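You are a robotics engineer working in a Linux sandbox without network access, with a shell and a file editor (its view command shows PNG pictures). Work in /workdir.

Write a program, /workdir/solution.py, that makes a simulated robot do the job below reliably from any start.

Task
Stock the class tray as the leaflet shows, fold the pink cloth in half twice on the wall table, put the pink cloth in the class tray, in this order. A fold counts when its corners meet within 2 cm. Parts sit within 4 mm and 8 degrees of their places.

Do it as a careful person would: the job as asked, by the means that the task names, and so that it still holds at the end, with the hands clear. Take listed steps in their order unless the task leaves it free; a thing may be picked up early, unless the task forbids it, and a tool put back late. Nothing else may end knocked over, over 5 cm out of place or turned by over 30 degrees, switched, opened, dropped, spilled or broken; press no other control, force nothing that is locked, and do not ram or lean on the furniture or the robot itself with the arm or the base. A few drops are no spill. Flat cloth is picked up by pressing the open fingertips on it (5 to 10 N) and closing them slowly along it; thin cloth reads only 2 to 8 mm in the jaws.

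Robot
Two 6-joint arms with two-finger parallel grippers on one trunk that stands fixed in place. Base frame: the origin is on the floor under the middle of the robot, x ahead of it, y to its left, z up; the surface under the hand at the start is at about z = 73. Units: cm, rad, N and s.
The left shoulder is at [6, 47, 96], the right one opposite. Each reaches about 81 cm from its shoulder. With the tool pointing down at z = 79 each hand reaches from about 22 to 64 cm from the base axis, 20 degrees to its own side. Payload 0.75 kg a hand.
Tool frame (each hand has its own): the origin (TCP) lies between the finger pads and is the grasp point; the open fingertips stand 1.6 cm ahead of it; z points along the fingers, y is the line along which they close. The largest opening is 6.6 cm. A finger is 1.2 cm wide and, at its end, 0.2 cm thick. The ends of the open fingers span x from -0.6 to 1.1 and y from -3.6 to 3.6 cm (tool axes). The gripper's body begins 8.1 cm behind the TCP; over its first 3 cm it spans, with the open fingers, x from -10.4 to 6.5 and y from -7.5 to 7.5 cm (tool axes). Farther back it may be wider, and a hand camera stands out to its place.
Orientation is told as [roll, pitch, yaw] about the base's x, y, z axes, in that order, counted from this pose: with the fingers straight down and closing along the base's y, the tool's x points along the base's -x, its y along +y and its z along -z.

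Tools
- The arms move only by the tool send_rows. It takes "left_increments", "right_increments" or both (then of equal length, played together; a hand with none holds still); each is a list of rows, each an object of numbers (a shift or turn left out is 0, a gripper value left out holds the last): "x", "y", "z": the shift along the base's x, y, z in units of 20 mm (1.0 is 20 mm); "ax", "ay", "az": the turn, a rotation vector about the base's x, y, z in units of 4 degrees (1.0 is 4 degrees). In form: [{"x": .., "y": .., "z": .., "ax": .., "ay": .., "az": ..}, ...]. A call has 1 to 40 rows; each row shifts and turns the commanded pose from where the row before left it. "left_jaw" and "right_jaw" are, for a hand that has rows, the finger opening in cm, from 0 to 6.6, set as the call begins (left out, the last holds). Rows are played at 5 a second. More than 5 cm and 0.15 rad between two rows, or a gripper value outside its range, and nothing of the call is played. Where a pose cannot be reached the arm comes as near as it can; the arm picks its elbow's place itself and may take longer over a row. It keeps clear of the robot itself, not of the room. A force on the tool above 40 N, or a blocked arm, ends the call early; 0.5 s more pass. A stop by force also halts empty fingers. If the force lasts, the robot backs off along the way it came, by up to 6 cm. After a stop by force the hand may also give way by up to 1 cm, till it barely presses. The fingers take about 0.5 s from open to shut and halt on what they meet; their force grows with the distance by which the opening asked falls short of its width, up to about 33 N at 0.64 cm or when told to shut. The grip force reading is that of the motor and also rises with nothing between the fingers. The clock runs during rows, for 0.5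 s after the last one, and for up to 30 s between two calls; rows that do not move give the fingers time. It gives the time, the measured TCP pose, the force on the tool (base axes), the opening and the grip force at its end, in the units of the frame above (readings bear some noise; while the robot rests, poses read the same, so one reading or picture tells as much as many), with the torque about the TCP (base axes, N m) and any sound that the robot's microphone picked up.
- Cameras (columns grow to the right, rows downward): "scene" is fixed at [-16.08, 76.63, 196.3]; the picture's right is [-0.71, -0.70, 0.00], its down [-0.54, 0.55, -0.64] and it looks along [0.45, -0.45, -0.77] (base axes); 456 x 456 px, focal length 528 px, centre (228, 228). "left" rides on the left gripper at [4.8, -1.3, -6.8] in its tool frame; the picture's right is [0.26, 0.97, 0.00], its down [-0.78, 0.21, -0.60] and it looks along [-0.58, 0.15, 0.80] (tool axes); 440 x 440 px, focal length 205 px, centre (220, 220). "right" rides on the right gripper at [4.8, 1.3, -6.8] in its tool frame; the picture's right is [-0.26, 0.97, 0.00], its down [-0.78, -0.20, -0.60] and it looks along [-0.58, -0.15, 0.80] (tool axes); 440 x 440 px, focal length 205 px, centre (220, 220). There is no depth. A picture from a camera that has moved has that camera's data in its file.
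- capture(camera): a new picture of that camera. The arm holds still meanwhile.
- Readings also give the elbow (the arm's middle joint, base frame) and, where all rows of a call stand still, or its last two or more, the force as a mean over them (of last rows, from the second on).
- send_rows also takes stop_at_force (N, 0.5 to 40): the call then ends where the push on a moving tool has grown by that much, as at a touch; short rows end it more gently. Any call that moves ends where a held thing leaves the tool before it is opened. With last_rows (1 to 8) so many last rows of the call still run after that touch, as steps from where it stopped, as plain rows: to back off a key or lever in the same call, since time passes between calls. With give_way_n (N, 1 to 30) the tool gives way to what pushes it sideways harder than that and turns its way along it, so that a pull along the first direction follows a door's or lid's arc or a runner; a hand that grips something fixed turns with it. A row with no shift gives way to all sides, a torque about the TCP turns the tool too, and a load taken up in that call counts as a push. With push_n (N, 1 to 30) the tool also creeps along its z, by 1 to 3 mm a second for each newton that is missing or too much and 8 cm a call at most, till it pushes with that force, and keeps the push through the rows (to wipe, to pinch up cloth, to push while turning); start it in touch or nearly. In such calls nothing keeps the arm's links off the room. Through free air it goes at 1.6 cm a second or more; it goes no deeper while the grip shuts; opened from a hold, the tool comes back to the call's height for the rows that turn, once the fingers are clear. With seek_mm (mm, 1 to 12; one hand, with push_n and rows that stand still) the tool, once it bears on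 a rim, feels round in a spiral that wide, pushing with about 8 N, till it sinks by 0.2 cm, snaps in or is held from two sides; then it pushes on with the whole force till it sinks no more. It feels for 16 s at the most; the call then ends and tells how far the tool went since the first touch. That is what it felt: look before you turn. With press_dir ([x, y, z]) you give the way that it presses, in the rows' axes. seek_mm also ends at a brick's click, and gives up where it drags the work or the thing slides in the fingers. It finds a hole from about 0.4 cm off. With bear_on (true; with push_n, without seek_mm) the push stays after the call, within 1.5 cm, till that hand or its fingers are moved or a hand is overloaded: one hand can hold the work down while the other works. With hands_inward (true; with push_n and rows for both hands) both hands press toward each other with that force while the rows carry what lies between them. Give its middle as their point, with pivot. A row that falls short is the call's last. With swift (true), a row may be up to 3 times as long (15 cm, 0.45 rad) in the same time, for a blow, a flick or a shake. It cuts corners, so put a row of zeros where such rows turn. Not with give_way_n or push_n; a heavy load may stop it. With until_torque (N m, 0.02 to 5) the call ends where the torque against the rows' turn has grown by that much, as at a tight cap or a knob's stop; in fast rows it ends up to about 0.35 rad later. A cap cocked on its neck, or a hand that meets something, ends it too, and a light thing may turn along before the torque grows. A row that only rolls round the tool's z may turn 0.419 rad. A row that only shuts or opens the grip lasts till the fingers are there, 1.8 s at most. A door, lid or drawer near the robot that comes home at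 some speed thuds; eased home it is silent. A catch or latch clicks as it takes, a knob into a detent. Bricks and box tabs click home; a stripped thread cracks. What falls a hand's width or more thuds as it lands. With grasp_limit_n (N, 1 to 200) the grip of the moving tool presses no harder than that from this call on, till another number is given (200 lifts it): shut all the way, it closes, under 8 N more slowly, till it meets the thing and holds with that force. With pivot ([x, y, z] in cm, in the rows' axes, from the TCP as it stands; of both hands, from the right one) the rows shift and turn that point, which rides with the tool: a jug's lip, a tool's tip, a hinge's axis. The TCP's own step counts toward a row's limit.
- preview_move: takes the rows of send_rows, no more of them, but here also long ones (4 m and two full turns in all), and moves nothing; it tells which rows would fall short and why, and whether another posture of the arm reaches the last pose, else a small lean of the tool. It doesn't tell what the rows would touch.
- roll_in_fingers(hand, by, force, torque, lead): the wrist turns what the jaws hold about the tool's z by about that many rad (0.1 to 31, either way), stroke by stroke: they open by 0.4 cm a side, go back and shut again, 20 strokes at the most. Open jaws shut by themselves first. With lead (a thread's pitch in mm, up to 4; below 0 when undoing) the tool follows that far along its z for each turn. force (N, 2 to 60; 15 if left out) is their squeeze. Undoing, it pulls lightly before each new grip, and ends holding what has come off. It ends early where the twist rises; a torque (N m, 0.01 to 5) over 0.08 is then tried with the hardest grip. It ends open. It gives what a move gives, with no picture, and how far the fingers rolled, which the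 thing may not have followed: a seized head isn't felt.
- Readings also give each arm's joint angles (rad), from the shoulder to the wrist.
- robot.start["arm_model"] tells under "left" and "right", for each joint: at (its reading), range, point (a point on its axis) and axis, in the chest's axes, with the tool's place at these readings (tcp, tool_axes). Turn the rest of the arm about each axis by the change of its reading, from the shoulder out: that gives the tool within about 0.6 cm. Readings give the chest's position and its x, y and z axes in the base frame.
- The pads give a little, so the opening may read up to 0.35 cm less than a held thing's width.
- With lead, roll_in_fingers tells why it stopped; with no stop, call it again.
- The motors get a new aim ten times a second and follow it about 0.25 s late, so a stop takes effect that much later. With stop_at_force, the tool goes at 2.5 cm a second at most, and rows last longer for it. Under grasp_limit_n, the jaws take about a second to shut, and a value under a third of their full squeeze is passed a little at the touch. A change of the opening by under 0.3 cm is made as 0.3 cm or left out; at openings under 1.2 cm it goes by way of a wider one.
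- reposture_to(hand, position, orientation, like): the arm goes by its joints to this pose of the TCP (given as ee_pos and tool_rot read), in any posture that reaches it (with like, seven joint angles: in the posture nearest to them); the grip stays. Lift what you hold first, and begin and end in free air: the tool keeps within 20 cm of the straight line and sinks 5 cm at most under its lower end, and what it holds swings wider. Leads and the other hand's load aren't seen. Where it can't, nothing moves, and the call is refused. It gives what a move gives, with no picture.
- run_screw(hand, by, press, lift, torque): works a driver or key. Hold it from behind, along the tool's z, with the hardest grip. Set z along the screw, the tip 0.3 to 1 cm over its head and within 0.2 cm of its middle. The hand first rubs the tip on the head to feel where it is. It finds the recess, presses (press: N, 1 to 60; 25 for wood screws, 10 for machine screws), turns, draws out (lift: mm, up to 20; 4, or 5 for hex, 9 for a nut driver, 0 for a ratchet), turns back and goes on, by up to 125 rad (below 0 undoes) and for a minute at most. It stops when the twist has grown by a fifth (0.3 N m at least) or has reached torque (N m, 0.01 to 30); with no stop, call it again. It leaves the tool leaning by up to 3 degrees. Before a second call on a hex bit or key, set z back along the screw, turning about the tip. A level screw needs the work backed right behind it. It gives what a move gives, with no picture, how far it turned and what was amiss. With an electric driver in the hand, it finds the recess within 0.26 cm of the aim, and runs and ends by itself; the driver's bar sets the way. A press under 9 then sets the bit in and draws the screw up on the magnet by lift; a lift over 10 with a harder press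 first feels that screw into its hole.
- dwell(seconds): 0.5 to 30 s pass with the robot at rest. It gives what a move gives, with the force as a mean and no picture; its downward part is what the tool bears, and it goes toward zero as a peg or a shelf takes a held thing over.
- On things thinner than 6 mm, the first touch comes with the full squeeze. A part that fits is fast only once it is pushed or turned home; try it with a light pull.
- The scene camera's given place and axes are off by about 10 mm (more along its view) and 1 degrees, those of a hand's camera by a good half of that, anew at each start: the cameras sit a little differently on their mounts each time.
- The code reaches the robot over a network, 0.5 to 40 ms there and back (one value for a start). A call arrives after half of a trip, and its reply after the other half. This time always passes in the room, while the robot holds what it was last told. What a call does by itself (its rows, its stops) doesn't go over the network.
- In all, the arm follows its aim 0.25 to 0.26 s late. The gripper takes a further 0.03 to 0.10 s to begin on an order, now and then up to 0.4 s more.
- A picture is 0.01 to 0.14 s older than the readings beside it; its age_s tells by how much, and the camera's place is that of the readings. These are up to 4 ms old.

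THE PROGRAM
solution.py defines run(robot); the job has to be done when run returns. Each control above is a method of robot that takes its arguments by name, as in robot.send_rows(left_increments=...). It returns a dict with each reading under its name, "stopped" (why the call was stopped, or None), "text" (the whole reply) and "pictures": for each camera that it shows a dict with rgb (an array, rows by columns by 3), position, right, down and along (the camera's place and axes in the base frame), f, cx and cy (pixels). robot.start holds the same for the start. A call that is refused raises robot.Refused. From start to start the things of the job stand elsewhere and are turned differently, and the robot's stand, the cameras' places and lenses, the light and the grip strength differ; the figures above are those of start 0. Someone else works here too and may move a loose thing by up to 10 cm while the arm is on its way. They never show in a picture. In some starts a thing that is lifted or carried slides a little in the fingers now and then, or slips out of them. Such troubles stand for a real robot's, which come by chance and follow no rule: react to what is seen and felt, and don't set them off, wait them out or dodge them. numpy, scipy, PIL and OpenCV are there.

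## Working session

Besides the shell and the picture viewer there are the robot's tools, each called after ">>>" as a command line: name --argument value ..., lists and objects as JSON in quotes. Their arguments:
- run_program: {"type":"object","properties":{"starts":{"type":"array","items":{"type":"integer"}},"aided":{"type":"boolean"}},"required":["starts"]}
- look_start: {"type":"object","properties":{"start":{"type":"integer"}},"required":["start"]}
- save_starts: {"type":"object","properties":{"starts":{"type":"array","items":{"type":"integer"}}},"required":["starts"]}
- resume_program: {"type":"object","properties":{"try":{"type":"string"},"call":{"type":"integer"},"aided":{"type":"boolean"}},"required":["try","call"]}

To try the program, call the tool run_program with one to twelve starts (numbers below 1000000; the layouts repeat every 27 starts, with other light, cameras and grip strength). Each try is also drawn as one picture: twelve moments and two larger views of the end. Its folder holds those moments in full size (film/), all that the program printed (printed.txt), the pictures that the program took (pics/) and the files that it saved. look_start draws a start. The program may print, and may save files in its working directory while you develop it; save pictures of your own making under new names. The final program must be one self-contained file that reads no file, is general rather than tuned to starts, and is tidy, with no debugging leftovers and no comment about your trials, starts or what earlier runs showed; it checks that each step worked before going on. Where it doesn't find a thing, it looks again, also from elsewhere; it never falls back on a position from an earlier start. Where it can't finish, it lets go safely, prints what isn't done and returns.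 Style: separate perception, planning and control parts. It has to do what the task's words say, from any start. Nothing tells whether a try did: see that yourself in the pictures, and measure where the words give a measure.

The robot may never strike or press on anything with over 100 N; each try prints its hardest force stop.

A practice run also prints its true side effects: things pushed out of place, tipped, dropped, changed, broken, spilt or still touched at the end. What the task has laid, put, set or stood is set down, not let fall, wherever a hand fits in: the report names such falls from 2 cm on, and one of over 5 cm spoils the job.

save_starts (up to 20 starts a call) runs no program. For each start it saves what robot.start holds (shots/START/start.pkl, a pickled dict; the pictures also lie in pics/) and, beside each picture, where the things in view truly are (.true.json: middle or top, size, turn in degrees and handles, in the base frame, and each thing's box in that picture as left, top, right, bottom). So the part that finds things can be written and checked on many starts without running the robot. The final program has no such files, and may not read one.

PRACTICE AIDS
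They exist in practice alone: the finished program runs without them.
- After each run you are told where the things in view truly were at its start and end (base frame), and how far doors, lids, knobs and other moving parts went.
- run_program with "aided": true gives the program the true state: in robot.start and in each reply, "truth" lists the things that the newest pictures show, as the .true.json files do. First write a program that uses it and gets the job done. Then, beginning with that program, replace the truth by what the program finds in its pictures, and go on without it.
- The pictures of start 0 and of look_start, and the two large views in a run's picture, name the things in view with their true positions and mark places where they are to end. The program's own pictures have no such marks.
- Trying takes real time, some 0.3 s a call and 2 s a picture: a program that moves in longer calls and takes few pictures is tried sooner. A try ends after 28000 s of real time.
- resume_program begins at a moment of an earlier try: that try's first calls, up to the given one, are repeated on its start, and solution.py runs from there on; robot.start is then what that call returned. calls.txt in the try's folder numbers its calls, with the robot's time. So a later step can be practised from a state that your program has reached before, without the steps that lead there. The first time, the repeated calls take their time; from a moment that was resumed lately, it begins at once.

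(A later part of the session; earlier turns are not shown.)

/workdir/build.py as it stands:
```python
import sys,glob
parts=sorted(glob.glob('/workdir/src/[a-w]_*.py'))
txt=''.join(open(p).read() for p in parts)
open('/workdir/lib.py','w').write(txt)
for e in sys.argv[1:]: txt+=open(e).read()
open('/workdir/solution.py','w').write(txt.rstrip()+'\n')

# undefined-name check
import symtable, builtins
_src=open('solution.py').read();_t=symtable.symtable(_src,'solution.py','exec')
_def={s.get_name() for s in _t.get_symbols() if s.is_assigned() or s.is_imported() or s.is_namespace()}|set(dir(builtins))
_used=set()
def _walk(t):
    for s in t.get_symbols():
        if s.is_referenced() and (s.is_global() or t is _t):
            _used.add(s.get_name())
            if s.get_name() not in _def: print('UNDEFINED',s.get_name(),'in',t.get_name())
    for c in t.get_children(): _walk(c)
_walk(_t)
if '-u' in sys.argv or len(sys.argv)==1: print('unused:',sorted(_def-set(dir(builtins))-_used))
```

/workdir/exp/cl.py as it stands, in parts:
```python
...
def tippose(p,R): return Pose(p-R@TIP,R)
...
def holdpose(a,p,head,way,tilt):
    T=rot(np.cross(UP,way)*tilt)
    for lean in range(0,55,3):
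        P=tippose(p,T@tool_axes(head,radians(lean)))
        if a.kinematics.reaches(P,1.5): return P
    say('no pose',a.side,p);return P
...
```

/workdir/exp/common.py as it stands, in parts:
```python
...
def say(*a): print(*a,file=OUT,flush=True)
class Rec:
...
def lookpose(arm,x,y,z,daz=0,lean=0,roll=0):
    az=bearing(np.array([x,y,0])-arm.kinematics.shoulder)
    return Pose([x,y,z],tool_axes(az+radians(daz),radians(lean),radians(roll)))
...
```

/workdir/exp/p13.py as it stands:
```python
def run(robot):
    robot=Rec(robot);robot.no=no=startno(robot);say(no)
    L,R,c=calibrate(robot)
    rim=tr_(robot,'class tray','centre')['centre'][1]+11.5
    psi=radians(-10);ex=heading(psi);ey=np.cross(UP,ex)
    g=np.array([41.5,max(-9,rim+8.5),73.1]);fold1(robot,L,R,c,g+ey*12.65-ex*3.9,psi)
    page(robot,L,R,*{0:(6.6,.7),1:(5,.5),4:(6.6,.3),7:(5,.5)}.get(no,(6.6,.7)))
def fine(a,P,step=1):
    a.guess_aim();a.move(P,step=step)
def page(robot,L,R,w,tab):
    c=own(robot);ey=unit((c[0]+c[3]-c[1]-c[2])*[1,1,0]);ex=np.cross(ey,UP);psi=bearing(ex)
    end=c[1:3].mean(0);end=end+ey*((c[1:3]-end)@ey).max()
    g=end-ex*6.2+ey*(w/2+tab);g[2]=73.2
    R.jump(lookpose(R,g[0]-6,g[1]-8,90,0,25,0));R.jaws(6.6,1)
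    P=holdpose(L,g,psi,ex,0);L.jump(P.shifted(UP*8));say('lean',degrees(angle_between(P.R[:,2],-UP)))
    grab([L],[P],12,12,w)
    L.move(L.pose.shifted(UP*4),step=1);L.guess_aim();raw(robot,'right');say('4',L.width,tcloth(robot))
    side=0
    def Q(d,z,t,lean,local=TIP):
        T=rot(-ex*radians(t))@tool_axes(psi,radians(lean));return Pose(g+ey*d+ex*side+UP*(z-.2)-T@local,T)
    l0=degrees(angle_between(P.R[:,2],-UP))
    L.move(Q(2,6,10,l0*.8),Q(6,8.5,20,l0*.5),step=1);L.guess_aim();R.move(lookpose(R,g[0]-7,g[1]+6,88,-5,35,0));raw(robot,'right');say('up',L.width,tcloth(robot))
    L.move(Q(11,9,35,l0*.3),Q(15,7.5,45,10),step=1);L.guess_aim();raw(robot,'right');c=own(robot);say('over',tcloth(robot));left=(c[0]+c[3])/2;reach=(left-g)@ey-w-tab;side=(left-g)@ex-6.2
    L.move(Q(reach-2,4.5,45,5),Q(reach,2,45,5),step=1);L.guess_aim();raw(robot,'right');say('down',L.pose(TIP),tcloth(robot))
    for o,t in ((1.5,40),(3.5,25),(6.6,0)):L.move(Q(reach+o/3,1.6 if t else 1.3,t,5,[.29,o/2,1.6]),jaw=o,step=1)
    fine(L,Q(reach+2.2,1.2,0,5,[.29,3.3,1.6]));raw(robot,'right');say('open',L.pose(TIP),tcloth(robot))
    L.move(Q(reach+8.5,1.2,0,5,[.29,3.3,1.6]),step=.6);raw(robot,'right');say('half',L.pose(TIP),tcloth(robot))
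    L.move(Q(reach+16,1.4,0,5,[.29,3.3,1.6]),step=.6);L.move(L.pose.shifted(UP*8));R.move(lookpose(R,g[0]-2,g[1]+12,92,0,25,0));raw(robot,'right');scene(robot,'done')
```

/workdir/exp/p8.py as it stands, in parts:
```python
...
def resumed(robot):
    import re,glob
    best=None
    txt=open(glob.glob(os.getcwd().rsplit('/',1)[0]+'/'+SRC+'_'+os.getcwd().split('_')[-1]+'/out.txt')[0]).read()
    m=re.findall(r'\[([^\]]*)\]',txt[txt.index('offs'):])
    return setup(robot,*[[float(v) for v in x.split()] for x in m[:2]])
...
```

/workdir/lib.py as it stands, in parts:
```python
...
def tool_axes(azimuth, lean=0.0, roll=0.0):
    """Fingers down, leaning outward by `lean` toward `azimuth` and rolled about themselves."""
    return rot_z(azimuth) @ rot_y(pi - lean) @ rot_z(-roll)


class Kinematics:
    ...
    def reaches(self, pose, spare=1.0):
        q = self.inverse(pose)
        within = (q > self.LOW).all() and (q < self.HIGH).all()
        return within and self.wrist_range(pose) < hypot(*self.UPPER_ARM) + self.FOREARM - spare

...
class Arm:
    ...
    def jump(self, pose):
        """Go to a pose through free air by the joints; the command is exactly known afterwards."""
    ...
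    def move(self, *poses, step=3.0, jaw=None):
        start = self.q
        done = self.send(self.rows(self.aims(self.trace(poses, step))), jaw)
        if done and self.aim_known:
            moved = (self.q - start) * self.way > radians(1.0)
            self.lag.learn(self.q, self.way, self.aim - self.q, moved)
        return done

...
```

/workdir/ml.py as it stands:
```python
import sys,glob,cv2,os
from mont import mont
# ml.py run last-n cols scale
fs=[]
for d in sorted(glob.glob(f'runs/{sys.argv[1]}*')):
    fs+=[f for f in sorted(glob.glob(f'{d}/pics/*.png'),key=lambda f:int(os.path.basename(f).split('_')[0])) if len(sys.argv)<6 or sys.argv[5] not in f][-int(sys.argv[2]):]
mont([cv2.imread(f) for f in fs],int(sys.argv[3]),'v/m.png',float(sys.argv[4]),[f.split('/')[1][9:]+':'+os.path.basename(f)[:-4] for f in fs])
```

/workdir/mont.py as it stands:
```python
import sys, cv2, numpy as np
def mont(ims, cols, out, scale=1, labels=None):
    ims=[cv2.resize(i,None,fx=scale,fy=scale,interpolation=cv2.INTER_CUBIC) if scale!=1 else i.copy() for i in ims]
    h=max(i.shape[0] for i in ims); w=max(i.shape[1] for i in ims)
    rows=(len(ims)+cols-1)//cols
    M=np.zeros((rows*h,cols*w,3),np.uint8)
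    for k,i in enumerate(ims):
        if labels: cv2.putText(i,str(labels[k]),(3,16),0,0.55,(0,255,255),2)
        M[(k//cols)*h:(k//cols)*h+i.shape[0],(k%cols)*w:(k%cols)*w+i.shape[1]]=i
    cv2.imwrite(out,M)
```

```bash
cd /workdir; for d in runs/032*; do tail -n +3 $d/out.txt | grep -vE '^(tent|hang|down [0-9])' | cut -c1-150; done; python ml.py 032 6 6 0.62 scene
```

```text
grab [9.4, 8.9] [0.22, 0.25] [0.22, 0.19] [array([ 0.13, -0.16, -0.05]), array([ 0.38,  0.08, -0.05])] [0.2, 0.1]
laid 55 53.3 19.4 73.1 | 47.2 -14.0 73.1 | 47.4 -14.0 73.1 | 53.5 18.7 73.1 top 75.5 open 0.48 spread 34.0
grab [9.0, 10.3] [0.27, 0.22] [0.27, 0.22] [array([ 0.56, -0.28,  0.02]), array([0.1 , 0.23, 0.02])] [-0.0, 0.1]
laid 55 53.6 18.7 73.1 | 47.2 -14.6 73.1 | 47.7 -14.3 73.1 | 53.7 18.3 73.1 top 75.6 open 0.48 spread 33.9
no pose left [ 41.95 -10.16  73.2 ]
grab [12.5, 10.2] [0.23, 0.59] [0.23, 0.59] [array([ 0.26, -0.11,  0.04]), array([ 0.06,  0.26, -0.09])] [0.3, -0.3]
laid 55 53.9 19.0 73.1 | 47.3 -14.2 73.1 | 47.4 -14.1 73.1 | 53.8 18.3 73.1 top 75.6 open 0.47 spread 33.8
no pose left [41.98 -9.36 73.2 ]
grab [10.8, 8.8] [0.76, 0.25] [0.76, 0.25] [array([0.22, 0.08, 0.13]), array([0.46, 0.61, 0.1 ])] [0.3, -0.1]
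laid 55 53.1 21.5 73.1 | 47.5 -11.9 73.1 | 47.5 -11.8 73.1 | 53.1 21.0 73.1 top 75.3 open 0.48 spread 33.9
```

View /workdir/v/m.png

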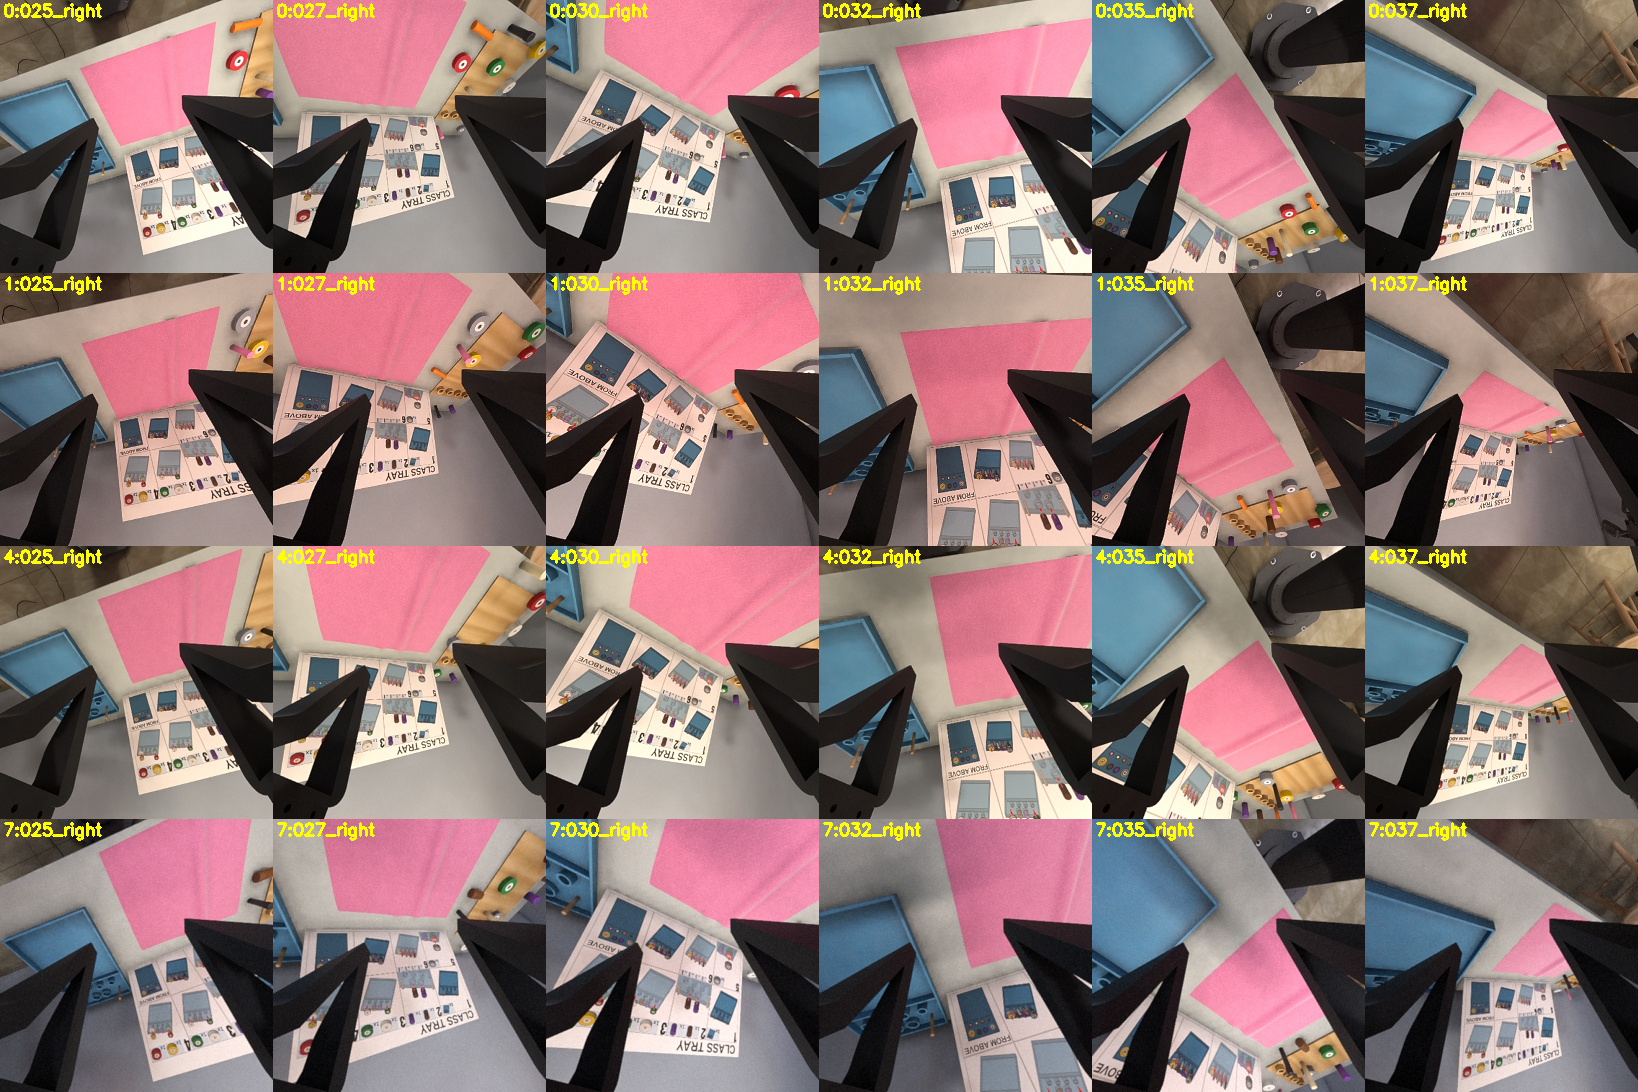

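```bash
cd /workdir; python - <<'E'
s=open('exp/p13.py').read()
s=s[s.index('def fine'):]
s=s.replace("R.jump(lookpose(R,g[0]-6,g[1]-8,90,0,25,0))","R.jump(lookpose(R,g[0]-6,g[1]-22,92,0,25,0))")
s=s.replace("P=holdpose(L,g,psi,ex,0);","P=reachp(L,g,psi);").replace("R.move(lookpose(R,g[0]-7,g[1]+6,88,-5,35,0))","R.move(lookpose(R,g[0]-7,g[1]-4,90,10,30,0))")
s='''SRC='032'
def reachp(a,g,psi):
    for off in (0,5,10,15):
      for lean in range(0,50,3):
        P=tippose(g,tool_axes(psi-radians(off),radians(lean)))
        if a.kinematics.reaches(P,.8): say('off',off);return P
def go(robot):
    L,R=resumed(robot);no=int(os.getcwd().split('start')[-1])
    page(robot,L,R,*{0:(6.6,.7),1:(5,.5),4:(6.6,.3),7:(5,.5)}.get(no,(6.6,.7)))
'''+s
open('exp/p14.py','w').write(s)
open('exp/p8.py','a').write('''def run(robot):
    robot=Rec(robot)
    try: go(robot)
    except Exception:
        import traceback;say(traceback.format_exc()[-700:])
''')
E
python build.py exp/common.py exp/cl.py exp/cl2.py exp/p8.py exp/f1.py exp/p14.py
```

```text
(no output)
```

>>> resume_program --try "032_start0" --call 54 --aided true

```text
start 0: the program ran to its end; ended at 130 s after 33 calls; force stops 0; side effects: none; picture: runs/033_start0/film.png
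truly, at the start (base frame, cm): class tray middle [53.4, -29.7, 76.4], turned -93.0 degrees; ribbon spool middle [43.7, 37.9, 74.5], turned 152.0 degrees; ribbon spool middle [48.1, 51.1, 74.2], turned -62.0 degrees; ribbon spool middle [45.3, 25.8, 73.9], turned 90.0 degrees; ribbon spool middle [36.4, 48.5, 74.4], turned -161.0 degrees; ribbon spool middle [73.2, 49.2, 73.9], turned -35.0 degrees; stamen tube middle [35.3, 34.2, 76.4], turned -33.0 degrees; stamen tube middle [38.0, 26.5, 73.9], turned 175.0 degrees; stamen tube middle [51.9, 33.8, 77.0], turned -110.0 degrees; stamen tube middle [72.5, 34.0, 76.4], turned -66.0 degrees; tint pot middle [57.7, 36.3, 75.7], turned -70.0 degrees; tint pot middle [59.5, 43.9, 75.7], turned 123.0 degrees; pink cloth middle [49.1, 2.8, 73.1], its own corners [[35.4, 19.5, 73.1], [35.0, -13.7, 73.1], [62.6, -13.5, 73.1], [63.2, 18.7, 73.1]], 98% lying open; wall table top [56.0, 5.0, 73.0], turned -90.0 degrees; class tray top [47.6, -29.4, 73.5], turned -93.0 degrees
truly, at the end (base frame, cm): class tray middle [53.4, -29.7, 76.4], turned -93.0 degrees; ribbon spool middle [43.7, 37.9, 74.5], turned 152.0 degrees; ribbon spool middle [48.1, 51.1, 74.2], turned -62.0 degrees; ribbon spool middle [45.3, 25.8, 73.9], turned 90.0 degrees; ribbon spool middle [36.4, 48.5, 74.4], turned -161.0 degrees; ribbon spool middle [73.2, 49.2, 73.9], turned -35.0 degrees; stamen tube middle [35.3, 34.2, 76.4], turned -33.0 degrees; stamen tube middle [38.0, 26.5, 73.9], turned 175.0 degrees; stamen tube middle [51.9, 33.8, 77.0], turned -110.0 degrees; stamen tube middle [72.5, 34.0, 76.4], turned -66.0 degrees; tint pot middle [57.7, 36.3, 75.7], turned -70.0 degrees; tint pot middle [59.5, 43.9, 75.7], turned 123.0 degrees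; pink cloth middle [45.4, 9.0, 73.8], its own corners [[53.4, 16.0, 73.1], [46.2, 5.3, 73.5], [47.6, 7.3, 76.0], [53.6, 15.2, 73.1]], 24% lying open; wall table top [56.0, 5.0, 73.0], turned -90.0 degrees; class tray top [47.6, -29.4, 73.5], turned -93.0 degrees; parts board middle [52.2, 39.5, 74.1], turned -90.0 degrees
```

>>> resume_program --try "032_start7" --call 54 --aided true

```text
start 7: the program ran to its end; ended at 129 s after 33 calls; force stops 0; side effects: none; picture: runs/034_start7/film.png
truly, at the start (base frame, cm): class tray middle [54.5, -26.7, 76.4], turned -91.0 degrees; ribbon spool middle [42.5, 40.8, 74.5], turned -166.0 degrees; ribbon spool middle [68.8, 44.5, 73.9], turned -164.0 degrees; ribbon spool middle [32.8, 49.5, 74.5], turned 48.0 degrees; ribbon spool middle [31.1, 57.0, 73.9], turned -33.0 degrees; ribbon spool middle [52.8, 47.0, 74.5], turned -5.0 degrees; stamen tube middle [53.0, 30.0, 76.4], turned -48.0 degrees; stamen tube middle [38.2, 56.5, 76.4], turned -63.0 degrees; stamen tube middle [51.9, 41.3, 77.0], turned -133.0 degrees; stamen tube middle [69.1, 54.1, 76.4], turned -60.0 degrees; tint pot middle [43.9, 56.0, 75.1], turned -10.0 degrees; tint pot middle [46.6, 31.4, 74.3], turned 5.0 degrees; pink cloth middle [42.4, 10.4, 73.1], its own corners [[28.1, 26.6, 73.1], [28.8, -6.6, 73.1], [56.5, -5.4, 73.1], [56.0, 26.7, 73.1]], 98% lying open; wall table top [51.1, 10.0, 73.0], turned -90.0 degrees; class tray top [48.8, -26.6, 73.5], turned -91.0 degrees; parts board middle [47.2, 44.5, 74.1], turned -90.0 degrees
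truly, at the end (base frame, cm): class tray middle [54.5, -26.7, 76.4], turned -91.0 degrees; ribbon spool middle [42.5, 40.8, 74.5], turned -166.0 degrees; ribbon spool middle [68.8, 44.5, 73.9], turned -164.0 degrees; ribbon spool middle [32.8, 49.5, 74.5], turned 48.0 degrees; ribbon spool middle [31.1, 57.0, 73.9], turned -33.0 degrees; ribbon spool middle [52.8, 47.0, 74.5], turned -5.0 degrees; stamen tube middle [53.0, 30.0, 76.4], turned -48.0 degrees; stamen tube middle [38.2, 56.5, 76.4], turned -63.0 degrees; stamen tube middle [51.9, 41.3, 77.0], turned -133.0 degrees; stamen tube middle [69.1, 54.1, 76.4], turned -60.0 degrees; tint pot middle [43.9, 56.0, 75.1], turned -10.0 degrees; tint pot middle [46.6, 31.4, 74.3], turned 5.0 degrees; pink cloth middle [44.8, 11.6, 73.7], its own corners [[53.4, 19.0, 73.1], [49.7, 10.2, 74.4], [49.8, 11.2, 74.9], [53.5, 18.2, 73.1]], 25% lying open; wall table top [51.1, 10.0, 73.0], turned -90.0 degrees; class tray top [48.8, -26.6, 73.5], turned -91.0 degrees; parts board middle [47.2, 44.5, 74.1], turned -90.0 degrees
```

```bash
cd /workdir; for d in runs/03[34]*; do cat $d/out.txt | cut -c1-150; done; python ml.py '03[34]' 6 6 0.62 scene
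```

```text
off 0
lean 45.00000000000001
grab [9.3] [0.37] [0.37] [array([ 0.34, -0.6 ,  0.29])] [-0.4]
4 0.34 53.0 16.2 73.1 | 46.5 -12.5 73.1 | 46.9 -12.7 74.2 | 53.2 15.5 73.1 top 76.6 open 0.4 spread 29.6
up 0.34 53.2 16.1 73.1 | 45.7 -6.6 78.8 | 47.1 -6.7 80.4 | 53.5 15.3 73.1 top 85.2 open 0.32 spread 24.7
over 53.3 16.0 73.1 | 46.3 1.0 76.2 | 47.7 1.3 76.5 | 53.5 15.2 73.1 top 82.7 open 0.26 spread 16.8
down [46.12  9.55 75.02] 53.4 16.0 73.1 | 47.6 4.3 73.8 | 49.2 4.5 74.7 | 53.6 15.2 73.1 top 79.7 open 0.24 spread 13.1
open [45.84  8.27 74.16] 53.4 16.0 73.1 | 46.2 5.5 75.2 | 47.2 7.2 75.5 | 53.6 15.2 73.1 top 76.9 open 0.24 spread 12.9
half [47.58 13.98 76.25] 53.4 16.0 73.1 | 46.2 5.3 73.5 | 47.6 7.3 76.0 | 53.6 15.2 73.1 top 77.0 open 0.24 spread 12.9
done 33 53.4 16.0 73.1 | 46.2 5.3 73.5 | 47.6 7.3 76.0 | 53.6 15.2 73.1 top 77.0 open 0.24 spread 12.9
off 0
lean 33.00000000000001
grab [8.2] [0.29] [0.29] [array([ 0.46, -0.61,  0.6 ])] [-0.1]
4 0.25 52.8 19.6 73.1 | 46.4 -11.5 73.4 | 45.2 -11.1 76.2 | 52.9 18.9 73.1 top 76.8 open 0.42 spread 31.8
up 0.25 53.2 19.1 73.1 | 46.5 -5.2 78.1 | 46.8 -4.9 80.5 | 53.3 18.2 73.1 top 84.1 open 0.34 spread 25.9
over 53.2 19.0 73.1 | 47.0 3.7 74.1 | 47.8 4.2 75.3 | 53.3 18.2 73.1 top 81.4 open 0.29 spread 16.5
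down [46.12 14.23 74.94] 53.4 19.0 73.1 | 48.9 9.4 73.5 | 50.1 10.5 74.6 | 53.5 18.2 73.1 top 78.2 open 0.24 spread 10.6
open [46.08 13.07 74.3 ] 53.4 19.0 73.1 | 49.7 10.2 74.4 | 49.8 11.2 74.9 | 53.5 18.2 73.1 top 77.0 open 0.25 spread 9.6
half [47.59 18.76 76.2 ] 53.4 19.0 73.1 | 49.7 10.2 74.4 | 49.8 11.2 74.9 | 53.5 18.2 73.1 top 77.0 open 0.25 spread 9.6
done 33 53.4 19.0 73.1 | 49.7 10.2 74.4 | 49.8 11.2 74.9 | 53.5 18.2 73.1 top 77.0 open 0.25 spread 9.6
```

View /workdir/v/m.png

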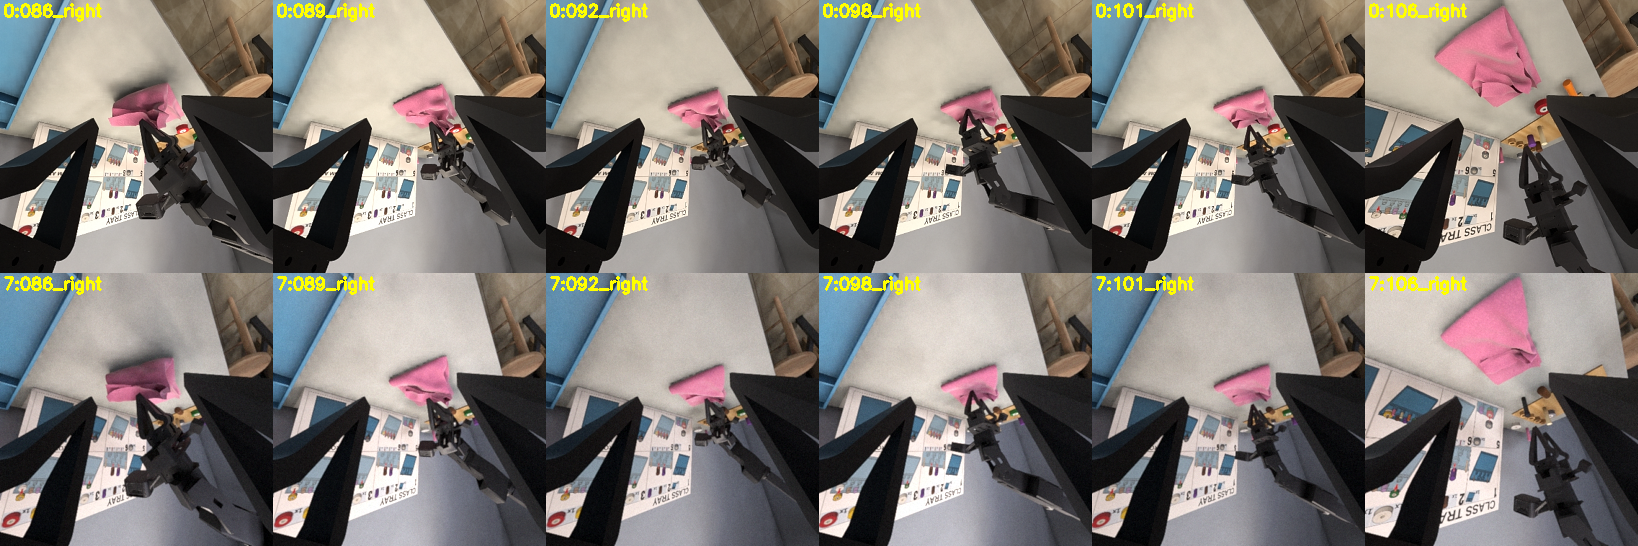

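```bash
cd /workdir; ls; ls src exp; wc -l src/*.py exp/*.py; cat build.py
```

```text
ba.py
base.py
build.py
em.py
em2.py
em3.py
em4.py
exp
fing.py
k0.py
kin.py
lag.py
lag2.py
ld.py
ld2.py
lib.py
mc.py
ml.py
mont.py
mp.py
pics
runs
shots
solution.py
src
start0
t0.py
t1.py
t2.py
trayfit.py
v
exp:
cl.py
cl2.py
collect.py
common.py
f1.py
fold1.py
fold2.py
fold3.py
fold4.py
fold5.py
fold6.py
fold7.py
p10.py
p11.py
p12.py
p13.py
p14.py
p2.py
p3.py
p4.py
p5.py
p6.py
p7.py
p8.py
p9.py

src:
a_head.py
b_view.py
c_cloth.py
m_arm.py
  161 src/a_head.py
  156 src/b_view.py
  127 src/c_cloth.py
  172 src/m_arm.py
   45 exp/cl.py
   42 exp/cl2.py
   26 exp/collect.py
   61 exp/common.py
   35 exp/f1.py
   59 exp/fold1.py
   89 exp/fold2.py
   62 exp/fold3.py
   24 exp/fold4.py
   58 exp/fold5.py
   53 exp/fold6.py
   59 exp/fold7.py
   35 exp/p10.py
   18 exp/p11.py
   57 exp/p12.py
   28 exp/p13.py
   30 exp/p14.py
   25 exp/p2.py
   17 exp/p3.py
   48 exp/p4.py
   30 exp/p5.py
   25 exp/p6.py
   47 exp/p7.py
   27 exp/p8.py
   16 exp/p9.py
 1632 total
import sys,glob
parts=sorted(glob.glob('/workdir/src/[a-w]_*.py'))
txt=''.join(open(p).read() for p in parts)
open('/workdir/lib.py','w').write(txt)
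for e in sys.argv[1:]: txt+=open(e).read()
open('/workdir/solution.py','w').write(txt.rstrip()+'\n')

# undefined-name check
import symtable, builtins
_src=open('solution.py').read();_t=symtable.symtable(_src,'solution.py','exec')
_def={s.get_name() for s in _t.get_symbols() if s.is_assigned() or s.is_imported() or s.is_namespace()}|set(dir(builtins))
_used=set()
def _walk(t):
    for s in t.get_symbols():
        if s.is_referenced() and (s.is_global() or t is _t):
            _used.add(s.get_name())
            if s.get_name() not in _def: print('UNDEFINED',s.get_name(),'in',t.get_name())
    for c in t.get_children(): _walk(c)
_walk(_t)
if '-u' in sys.argv or len(sys.argv)==1: print('unused:',sorted(_def-set(dir(builtins))-_used))
```

```bash
cd /workdir; cat src/a_head.py src/m_arm.py
```

```text
"""Stock the class tray as the leaflet shows, fold the pink cloth twice and lay it in the tray.

Units are cm and rad in the robot's base frame. The file has five parts: geometry, perception,
planning, control and the job itself.
"""
from collections import namedtuple
from dataclasses import dataclass, field, replace
from math import acos, atan2, ceil, cos, degrees, hypot, pi, radians, sin

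import cv2
import numpy as np
from numpy.linalg import norm
from scipy.ndimage import map_coordinates
from scipy.optimize import least_squares, linear_sum_assignment
from scipy.spatial.transform import Rotation

TABLE_Z = 73.0
UP = np.array([0.0, 0.0, 1.0])


class Trouble(Exception):
    """A step did not work."""


# ======================================================================================
# Geometry
# ======================================================================================

def rot(vector):
    return cv2.Rodrigues(np.asarray(vector, float))[0]


def rot_vector(matrix):
    return Rotation.from_matrix(matrix).as_rotvec()


def rot_y(angle):
    return np.array([[cos(angle), 0, sin(angle)], [0, 1, 0], [-sin(angle), 0, cos(angle)]])


def rot_z(angle):
    return np.array([[cos(angle), -sin(angle), 0], [sin(angle), cos(angle), 0], [0, 0, 1]])


def unit(vectors):
    return vectors / np.maximum(norm(vectors, axis=-1, keepdims=True), 1e-9)


def wrap(angle):
    return (angle + pi) % (2 * pi) - pi


def heading(angle):
    return np.array([cos(angle), sin(angle), 0.0])


def bearing(vector):
    return atan2(vector[1], vector[0])


def angle_between(a, b):
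    return acos(np.clip(unit(a) @ unit(b), -1, 1))


class Pose:
    """A place p with axes R (columns). `a @ b` chains poses, `a(points)` maps points."""

    def __init__(self, p, R=np.eye(3)):
        self.p, self.R = np.array(p, float), np.array(R, float)

    def __matmul__(self, other):
        return Pose(self(other.p), self.R @ other.R)

    def __call__(self, points):
        return np.asarray(points, float) @ self.R.T + self.p

    def local(self, points):
        return (np.asarray(points, float) - self.p) @ self.R

    def inverse(self):
        return Pose(-self.p @ self.R, self.R.T)

    def shifted(self, shift):
        return Pose(self.p + shift, self.R)

    def turned(self, vector, about=None):
        about = self.p if about is None else about
        turn = rot(vector)
        return Pose(about + turn @ (self.p - about), turn @ self.R)

    def toward(self, other, share):
        turn = rot(rot_vector(other.R @ self.R.T) * share)
        return Pose(self.p + (other.p - self.p) * share, turn @ self.R)

    def gap(self, other):
        return norm(other.p - self.p), norm(rot_vector(other.R @ self.R.T))


def tool_axes(azimuth, lean=0.0, roll=0.0):
    """Fingers down, leaning outward by `lean` toward `azimuth` and rolled about themselves."""
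    return rot_z(azimuth) @ rot_y(pi - lean) @ rot_z(-roll)


class Kinematics:
    """One arm: waist, shoulder, elbow and a three-joint wrist."""

    UPPER_ARM, FOREARM, HAND = (5.955, 30.0), 30.0, 19.97
    LOW = np.array([-3.0, -1.78, 0.06, -3.0, -1.8, -3.0])
    HIGH = np.array([3.0, 1.2, 3.07, 3.0, 2.16, 3.0])

    def __init__(self, side):
        self.sign = 1 if side == "right" else -1
        self.shoulder = np.array([6.0, -47.0 * self.sign, 96.0])

    def joints(self, q):
        """The elbow, the wrist and the tool's pose."""
        upper = rot_z(self.sign * q[0]) @ rot_y(q[1])
        lower = upper @ rot_y(q[2])
        hand = lower @ rot_z(self.sign * q[3]) @ rot_y(q[4]) @ rot_z(self.sign * q[5])
        elbow = self.shoulder + upper @ [self.UPPER_ARM[0], 0, self.UPPER_ARM[1]]
        wrist = elbow + lower[:, 2] * self.FOREARM
        return elbow, wrist, Pose(wrist + hand[:, 2] * self.HAND, hand)

    def forward(self, q):
        return self.joints(q)[2]

    def wrist_range(self, pose):
        return norm(pose.p - self.HAND * pose.R[:, 2] - self.shoulder)

    def inverse(self, pose, near=None):
        """The elbow-up joint angles of a pose; beyond reach, those of the stretched arm."""
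        w = pose.p - self.HAND * pose.R[:, 2] - self.shoulder
        upper, bend = hypot(*self.UPPER_ARM), atan2(*self.UPPER_ARM)
        span = np.clip(norm(w), 5.0, upper + self.FOREARM - 1e-3)
        inner = acos((upper ** 2 + span ** 2 - self.FOREARM ** 2) / (2 * upper * span))
        q1 = atan2(hypot(w[0], w[1]), w[2]) - inner - bend
        q2 = acos((span ** 2 - upper ** 2 - self.FOREARM ** 2) / (2 * upper * self.FOREARM)) + bend
        m = (rot_z(bearing(w)) @ rot_y(q1 + q2)).T @ pose.R
        q3, q4, q5 = atan2(m[1, 2], m[0, 2]), acos(np.clip(m[2, 2], -1, 1)), atan2(m[2, 1], -m[2, 0])
        signs = np.array([self.sign, 1, 1, self.sign, 1, self.sign])
        both = signs * wrap(np.array([[bearing(w), q1, q2, q3, q4, q5],
                                      [bearing(w), q1, q2, q3 + pi, -q4, q5 + pi]]))
        if near is None:
            return both[0]
        return both[np.argmin(norm(both - near, axis=1))]

    def reaches(self, pose, spare=1.0):
        q = self.inverse(pose)
        within = (q > self.LOW).all() and (q < self.HIGH).all()
        return within and self.wrist_range(pose) < hypot(*self.UPPER_ARM) + self.FOREARM - spare

    def weight_torques(self, q):
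        """Rough torques (N m) of the arm's own weight about the shoulder and the elbow."""
        elbow, wrist, tool = self.joints(q)
        out = heading(self.sign * q[0])
        masses = ((0.7 * elbow + 0.3 * self.shoulder, 0.8), (0.35 * elbow + 0.65 * wrist, 0.73),
                  (0.55 * wrist + 0.45 * tool.p, 0.72))
        return np.array([sum(0.0981 * m * (p - joint) @ out for p, m in masses[first:])
                         for first, joint in enumerate((self.shoulder, elbow))])


# ======================================================================================
# Control
# ======================================================================================

TOOL_DOWN = np.diag([-1.0, 1.0, -1.0])
ROW_SHIFT, ROW_TURN = 2.0, radians(4.0)


class Lag:
    """How far each soft joint trails its command, learnt while the arm works."""

    FRICTION = np.radians([0.15, 0.6, 0.3, 0.25, 0.3, 0.3])
    PER_TORQUE = np.radians([0.0, 0.06, 0.04, 0.0, 0.0, 0.0])
    SAG = np.radians([0.0, -0.13, -0.12, 0.0, 0.0, 0.0])

    def __init__(self, kinematics):
        self.kinematics = kinematics
        prior = np.stack([np.zeros(6), self.SAG, self.FRICTION, self.PER_TORQUE], 1)
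        self.normal = np.tile(np.diag([0.1, 10.0, 0.5, 30.0]), (6, 1, 1))
        self.moment = np.einsum("jab,jb->ja", self.normal, prior)
        self.weights = prior

    def features(self, q, way):
        load = np.r_[0, self.kinematics.weight_torques(q), 0, 0, 0]
        return np.stack([np.ones(6), load, way, way * abs(load)], 1)

    def expected(self, q, way):
        return (self.features(q, way) * self.weights).sum(1)

    def learn(self, q, way, lag, moved):
        x = self.features(q, way) * moved[:, None]
        self.normal += x[:, :, None] * x[:, None, :]
        self.moment += x * lag[:, None]
        self.weights = np.linalg.solve(self.normal, self.moment[..., None])[..., 0]


class Arm:
    """Moves one hand to true poses, allowing for joint friction and joint offsets."""

    def __init__(self, robot, side):
        self.robot, self.side = robot, side
        self.kinematics = Kinematics(side)
        self.camera = HandCamera(self.kinematics)
        self.lag = Lag(self.kinematics)
        self.offsets = np.zeros(6)
        self.way = np.zeros(6)
        self.q = np.array(robot.start[side + "_joint angles"])[[0, 1, 3, 4, 5, 6]]
        self.take(robot.start)
        self.aim = self.q.copy()
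        self.aim_known = False

    def take(self, reply):
        turn = Rotation.from_euler("xyz", reply[self.side + "_tool_rot"]).as_matrix()
        self.read = Pose(reply[self.side + "_ee_pos"], turn @ TOOL_DOWN)
        self.q = self.kinematics.inverse(self.read, self.q)
        self.width = reply[self.side + "_width"]
        self.force = np.array(reply[self.side + "_contact_force"])
        self.reply = reply

    @property
    def pose(self):
        return self.kinematics.forward(self.q + self.offsets)

    def angles(self, pose, near=None):
        """The joint readings at which the tool truly has this pose."""
        return self.kinematics.inverse(pose, (self.q if near is None else near) + self.offsets) - self.offsets

    def jump(self, pose):
        """Go to a pose through free air by the joints; the command is exactly known afterwards."""
        q = self.kinematics.inverse(pose) - self.offsets
        self.way = np.sign(q - self.q)
        aim = q + self.lag.expected(q, self.way)
        goal = self.kinematics.forward(aim)
        orientation = Rotation.from_matrix(goal.R @ TOOL_DOWN).as_euler("xyz")
        self.take(self.robot.reposture_to(hand=self.side, position=goal.p.tolist(), orientation=orientation.tolist(),
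                                          like=np.insert(aim, 2, 0.0).tolist()))
        self.aim, self.aim_known = aim, True

    def trace(self, poses, step):
        """Joint angles along straight lines through the poses, easing out at the end."""
        here, q, angles = self.pose, self.q, []
        for pose in poses:
            shift, turn = here.gap(pose)
            count = max(1, ceil(shift / step), ceil(turn / (0.035 * step)))
            for share in np.arange(1, count + 1) / count:
                q = self.angles(here.toward(pose, share), q)
                angles.append(q)
            here = pose
        before = angles[-2] if len(angles) > 1 else self.q
        if abs(q - before).max() > 0.02:
            angles.insert(-1, 0.25 * before + 0.75 * q)
        return angles

    def aims(self, angles):
        """Commands that lead each joint by its friction in the way that it turns."""
        aims, last = [], self.q.copy()
        for q in angles:
            turning = abs(q - last) > radians(0.1)
            self.way = np.where(turning, np.sign(q - last), self.way)
            last = np.where(turning, q, last)
            aims.append(q + self.lag.expected(q, self.way))
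        return aims

    def rows(self, aims):
        rows, here = [], self.kinematics.forward(self.aim)
        for aim in aims:
            pose = self.kinematics.forward(aim)
            shift, turn = here.gap(pose)
            count = max(1, ceil(shift / 4.8), ceil(turn / 0.145))
            values = np.r_[(pose.p - here.p) / ROW_SHIFT, rot_vector(pose.R @ here.R.T) / ROW_TURN] / count
            rows += [dict(zip(("x", "y", "z", "ax", "ay", "az"), values.tolist()))] * count
            here = pose
        self.aim = aims[-1]
        return rows

    def send(self, rows, jaw=None, **options):
        for first in range(0, len(rows), 40):
            call = {self.side + "_increments": rows[first:first + 40], **options}
            if jaw is not None:
                call[self.side + "_jaw"] = float(jaw)
            self.take(self.robot.send_rows(**call))
            if self.reply["stopped"]:
                self.guess_aim(0.0)
                return False
        return True

    def guess_aim(self, friction=1.0):
        """Reckon the command from the readings after a call has changed it by itself."""
        self.aim = self.q + friction * self.lag.expected(self.q, self.way)
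        self.aim_known = False

    def move(self, *poses, step=3.0, jaw=None):
        start = self.q
        done = self.send(self.rows(self.aims(self.trace(poses, step))), jaw)
        if done and self.aim_known:
            moved = (self.q - start) * self.way > radians(1.0)
            self.lag.learn(self.q, self.way, self.aim - self.q, moved)
        return done

    def jaws(self, width, rows=2, **options):
        self.send([{}] * rows, width, **options)
        return self.width

    def picture(self):
        return self.robot.capture(camera=self.side)["pictures"][self.side]

    def look(self):
        return self.camera.view(self.picture(), self.q, self.offsets, self.width)


def move_together(arms, paths, **options):
    """Move both hands along paths with equally many close poses."""
    rows = []
    for arm, path in zip(arms, paths):
        angles = [arm.q]
        for pose in path:
            angles.append(arm.angles(pose, angles[-1]))
        rows.append(arm.rows(arm.aims(angles[1:])))
    count = max(map(len, rows))
    rows = [r + [{}] * (count - len(r)) for r in rows]
    for first in range(0, count, 40):
        reply = arms[0].robot.send_rows(**{arm.side + "_increments": r[first:first + 40] for arm, r in zip(arms, rows)},
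                                        **options)
        for arm in arms:
            arm.take(reply)
            if reply["stopped"]:
                arm.guess_aim(0.0)
        if reply["stopped"]:
            return False
    return True
```

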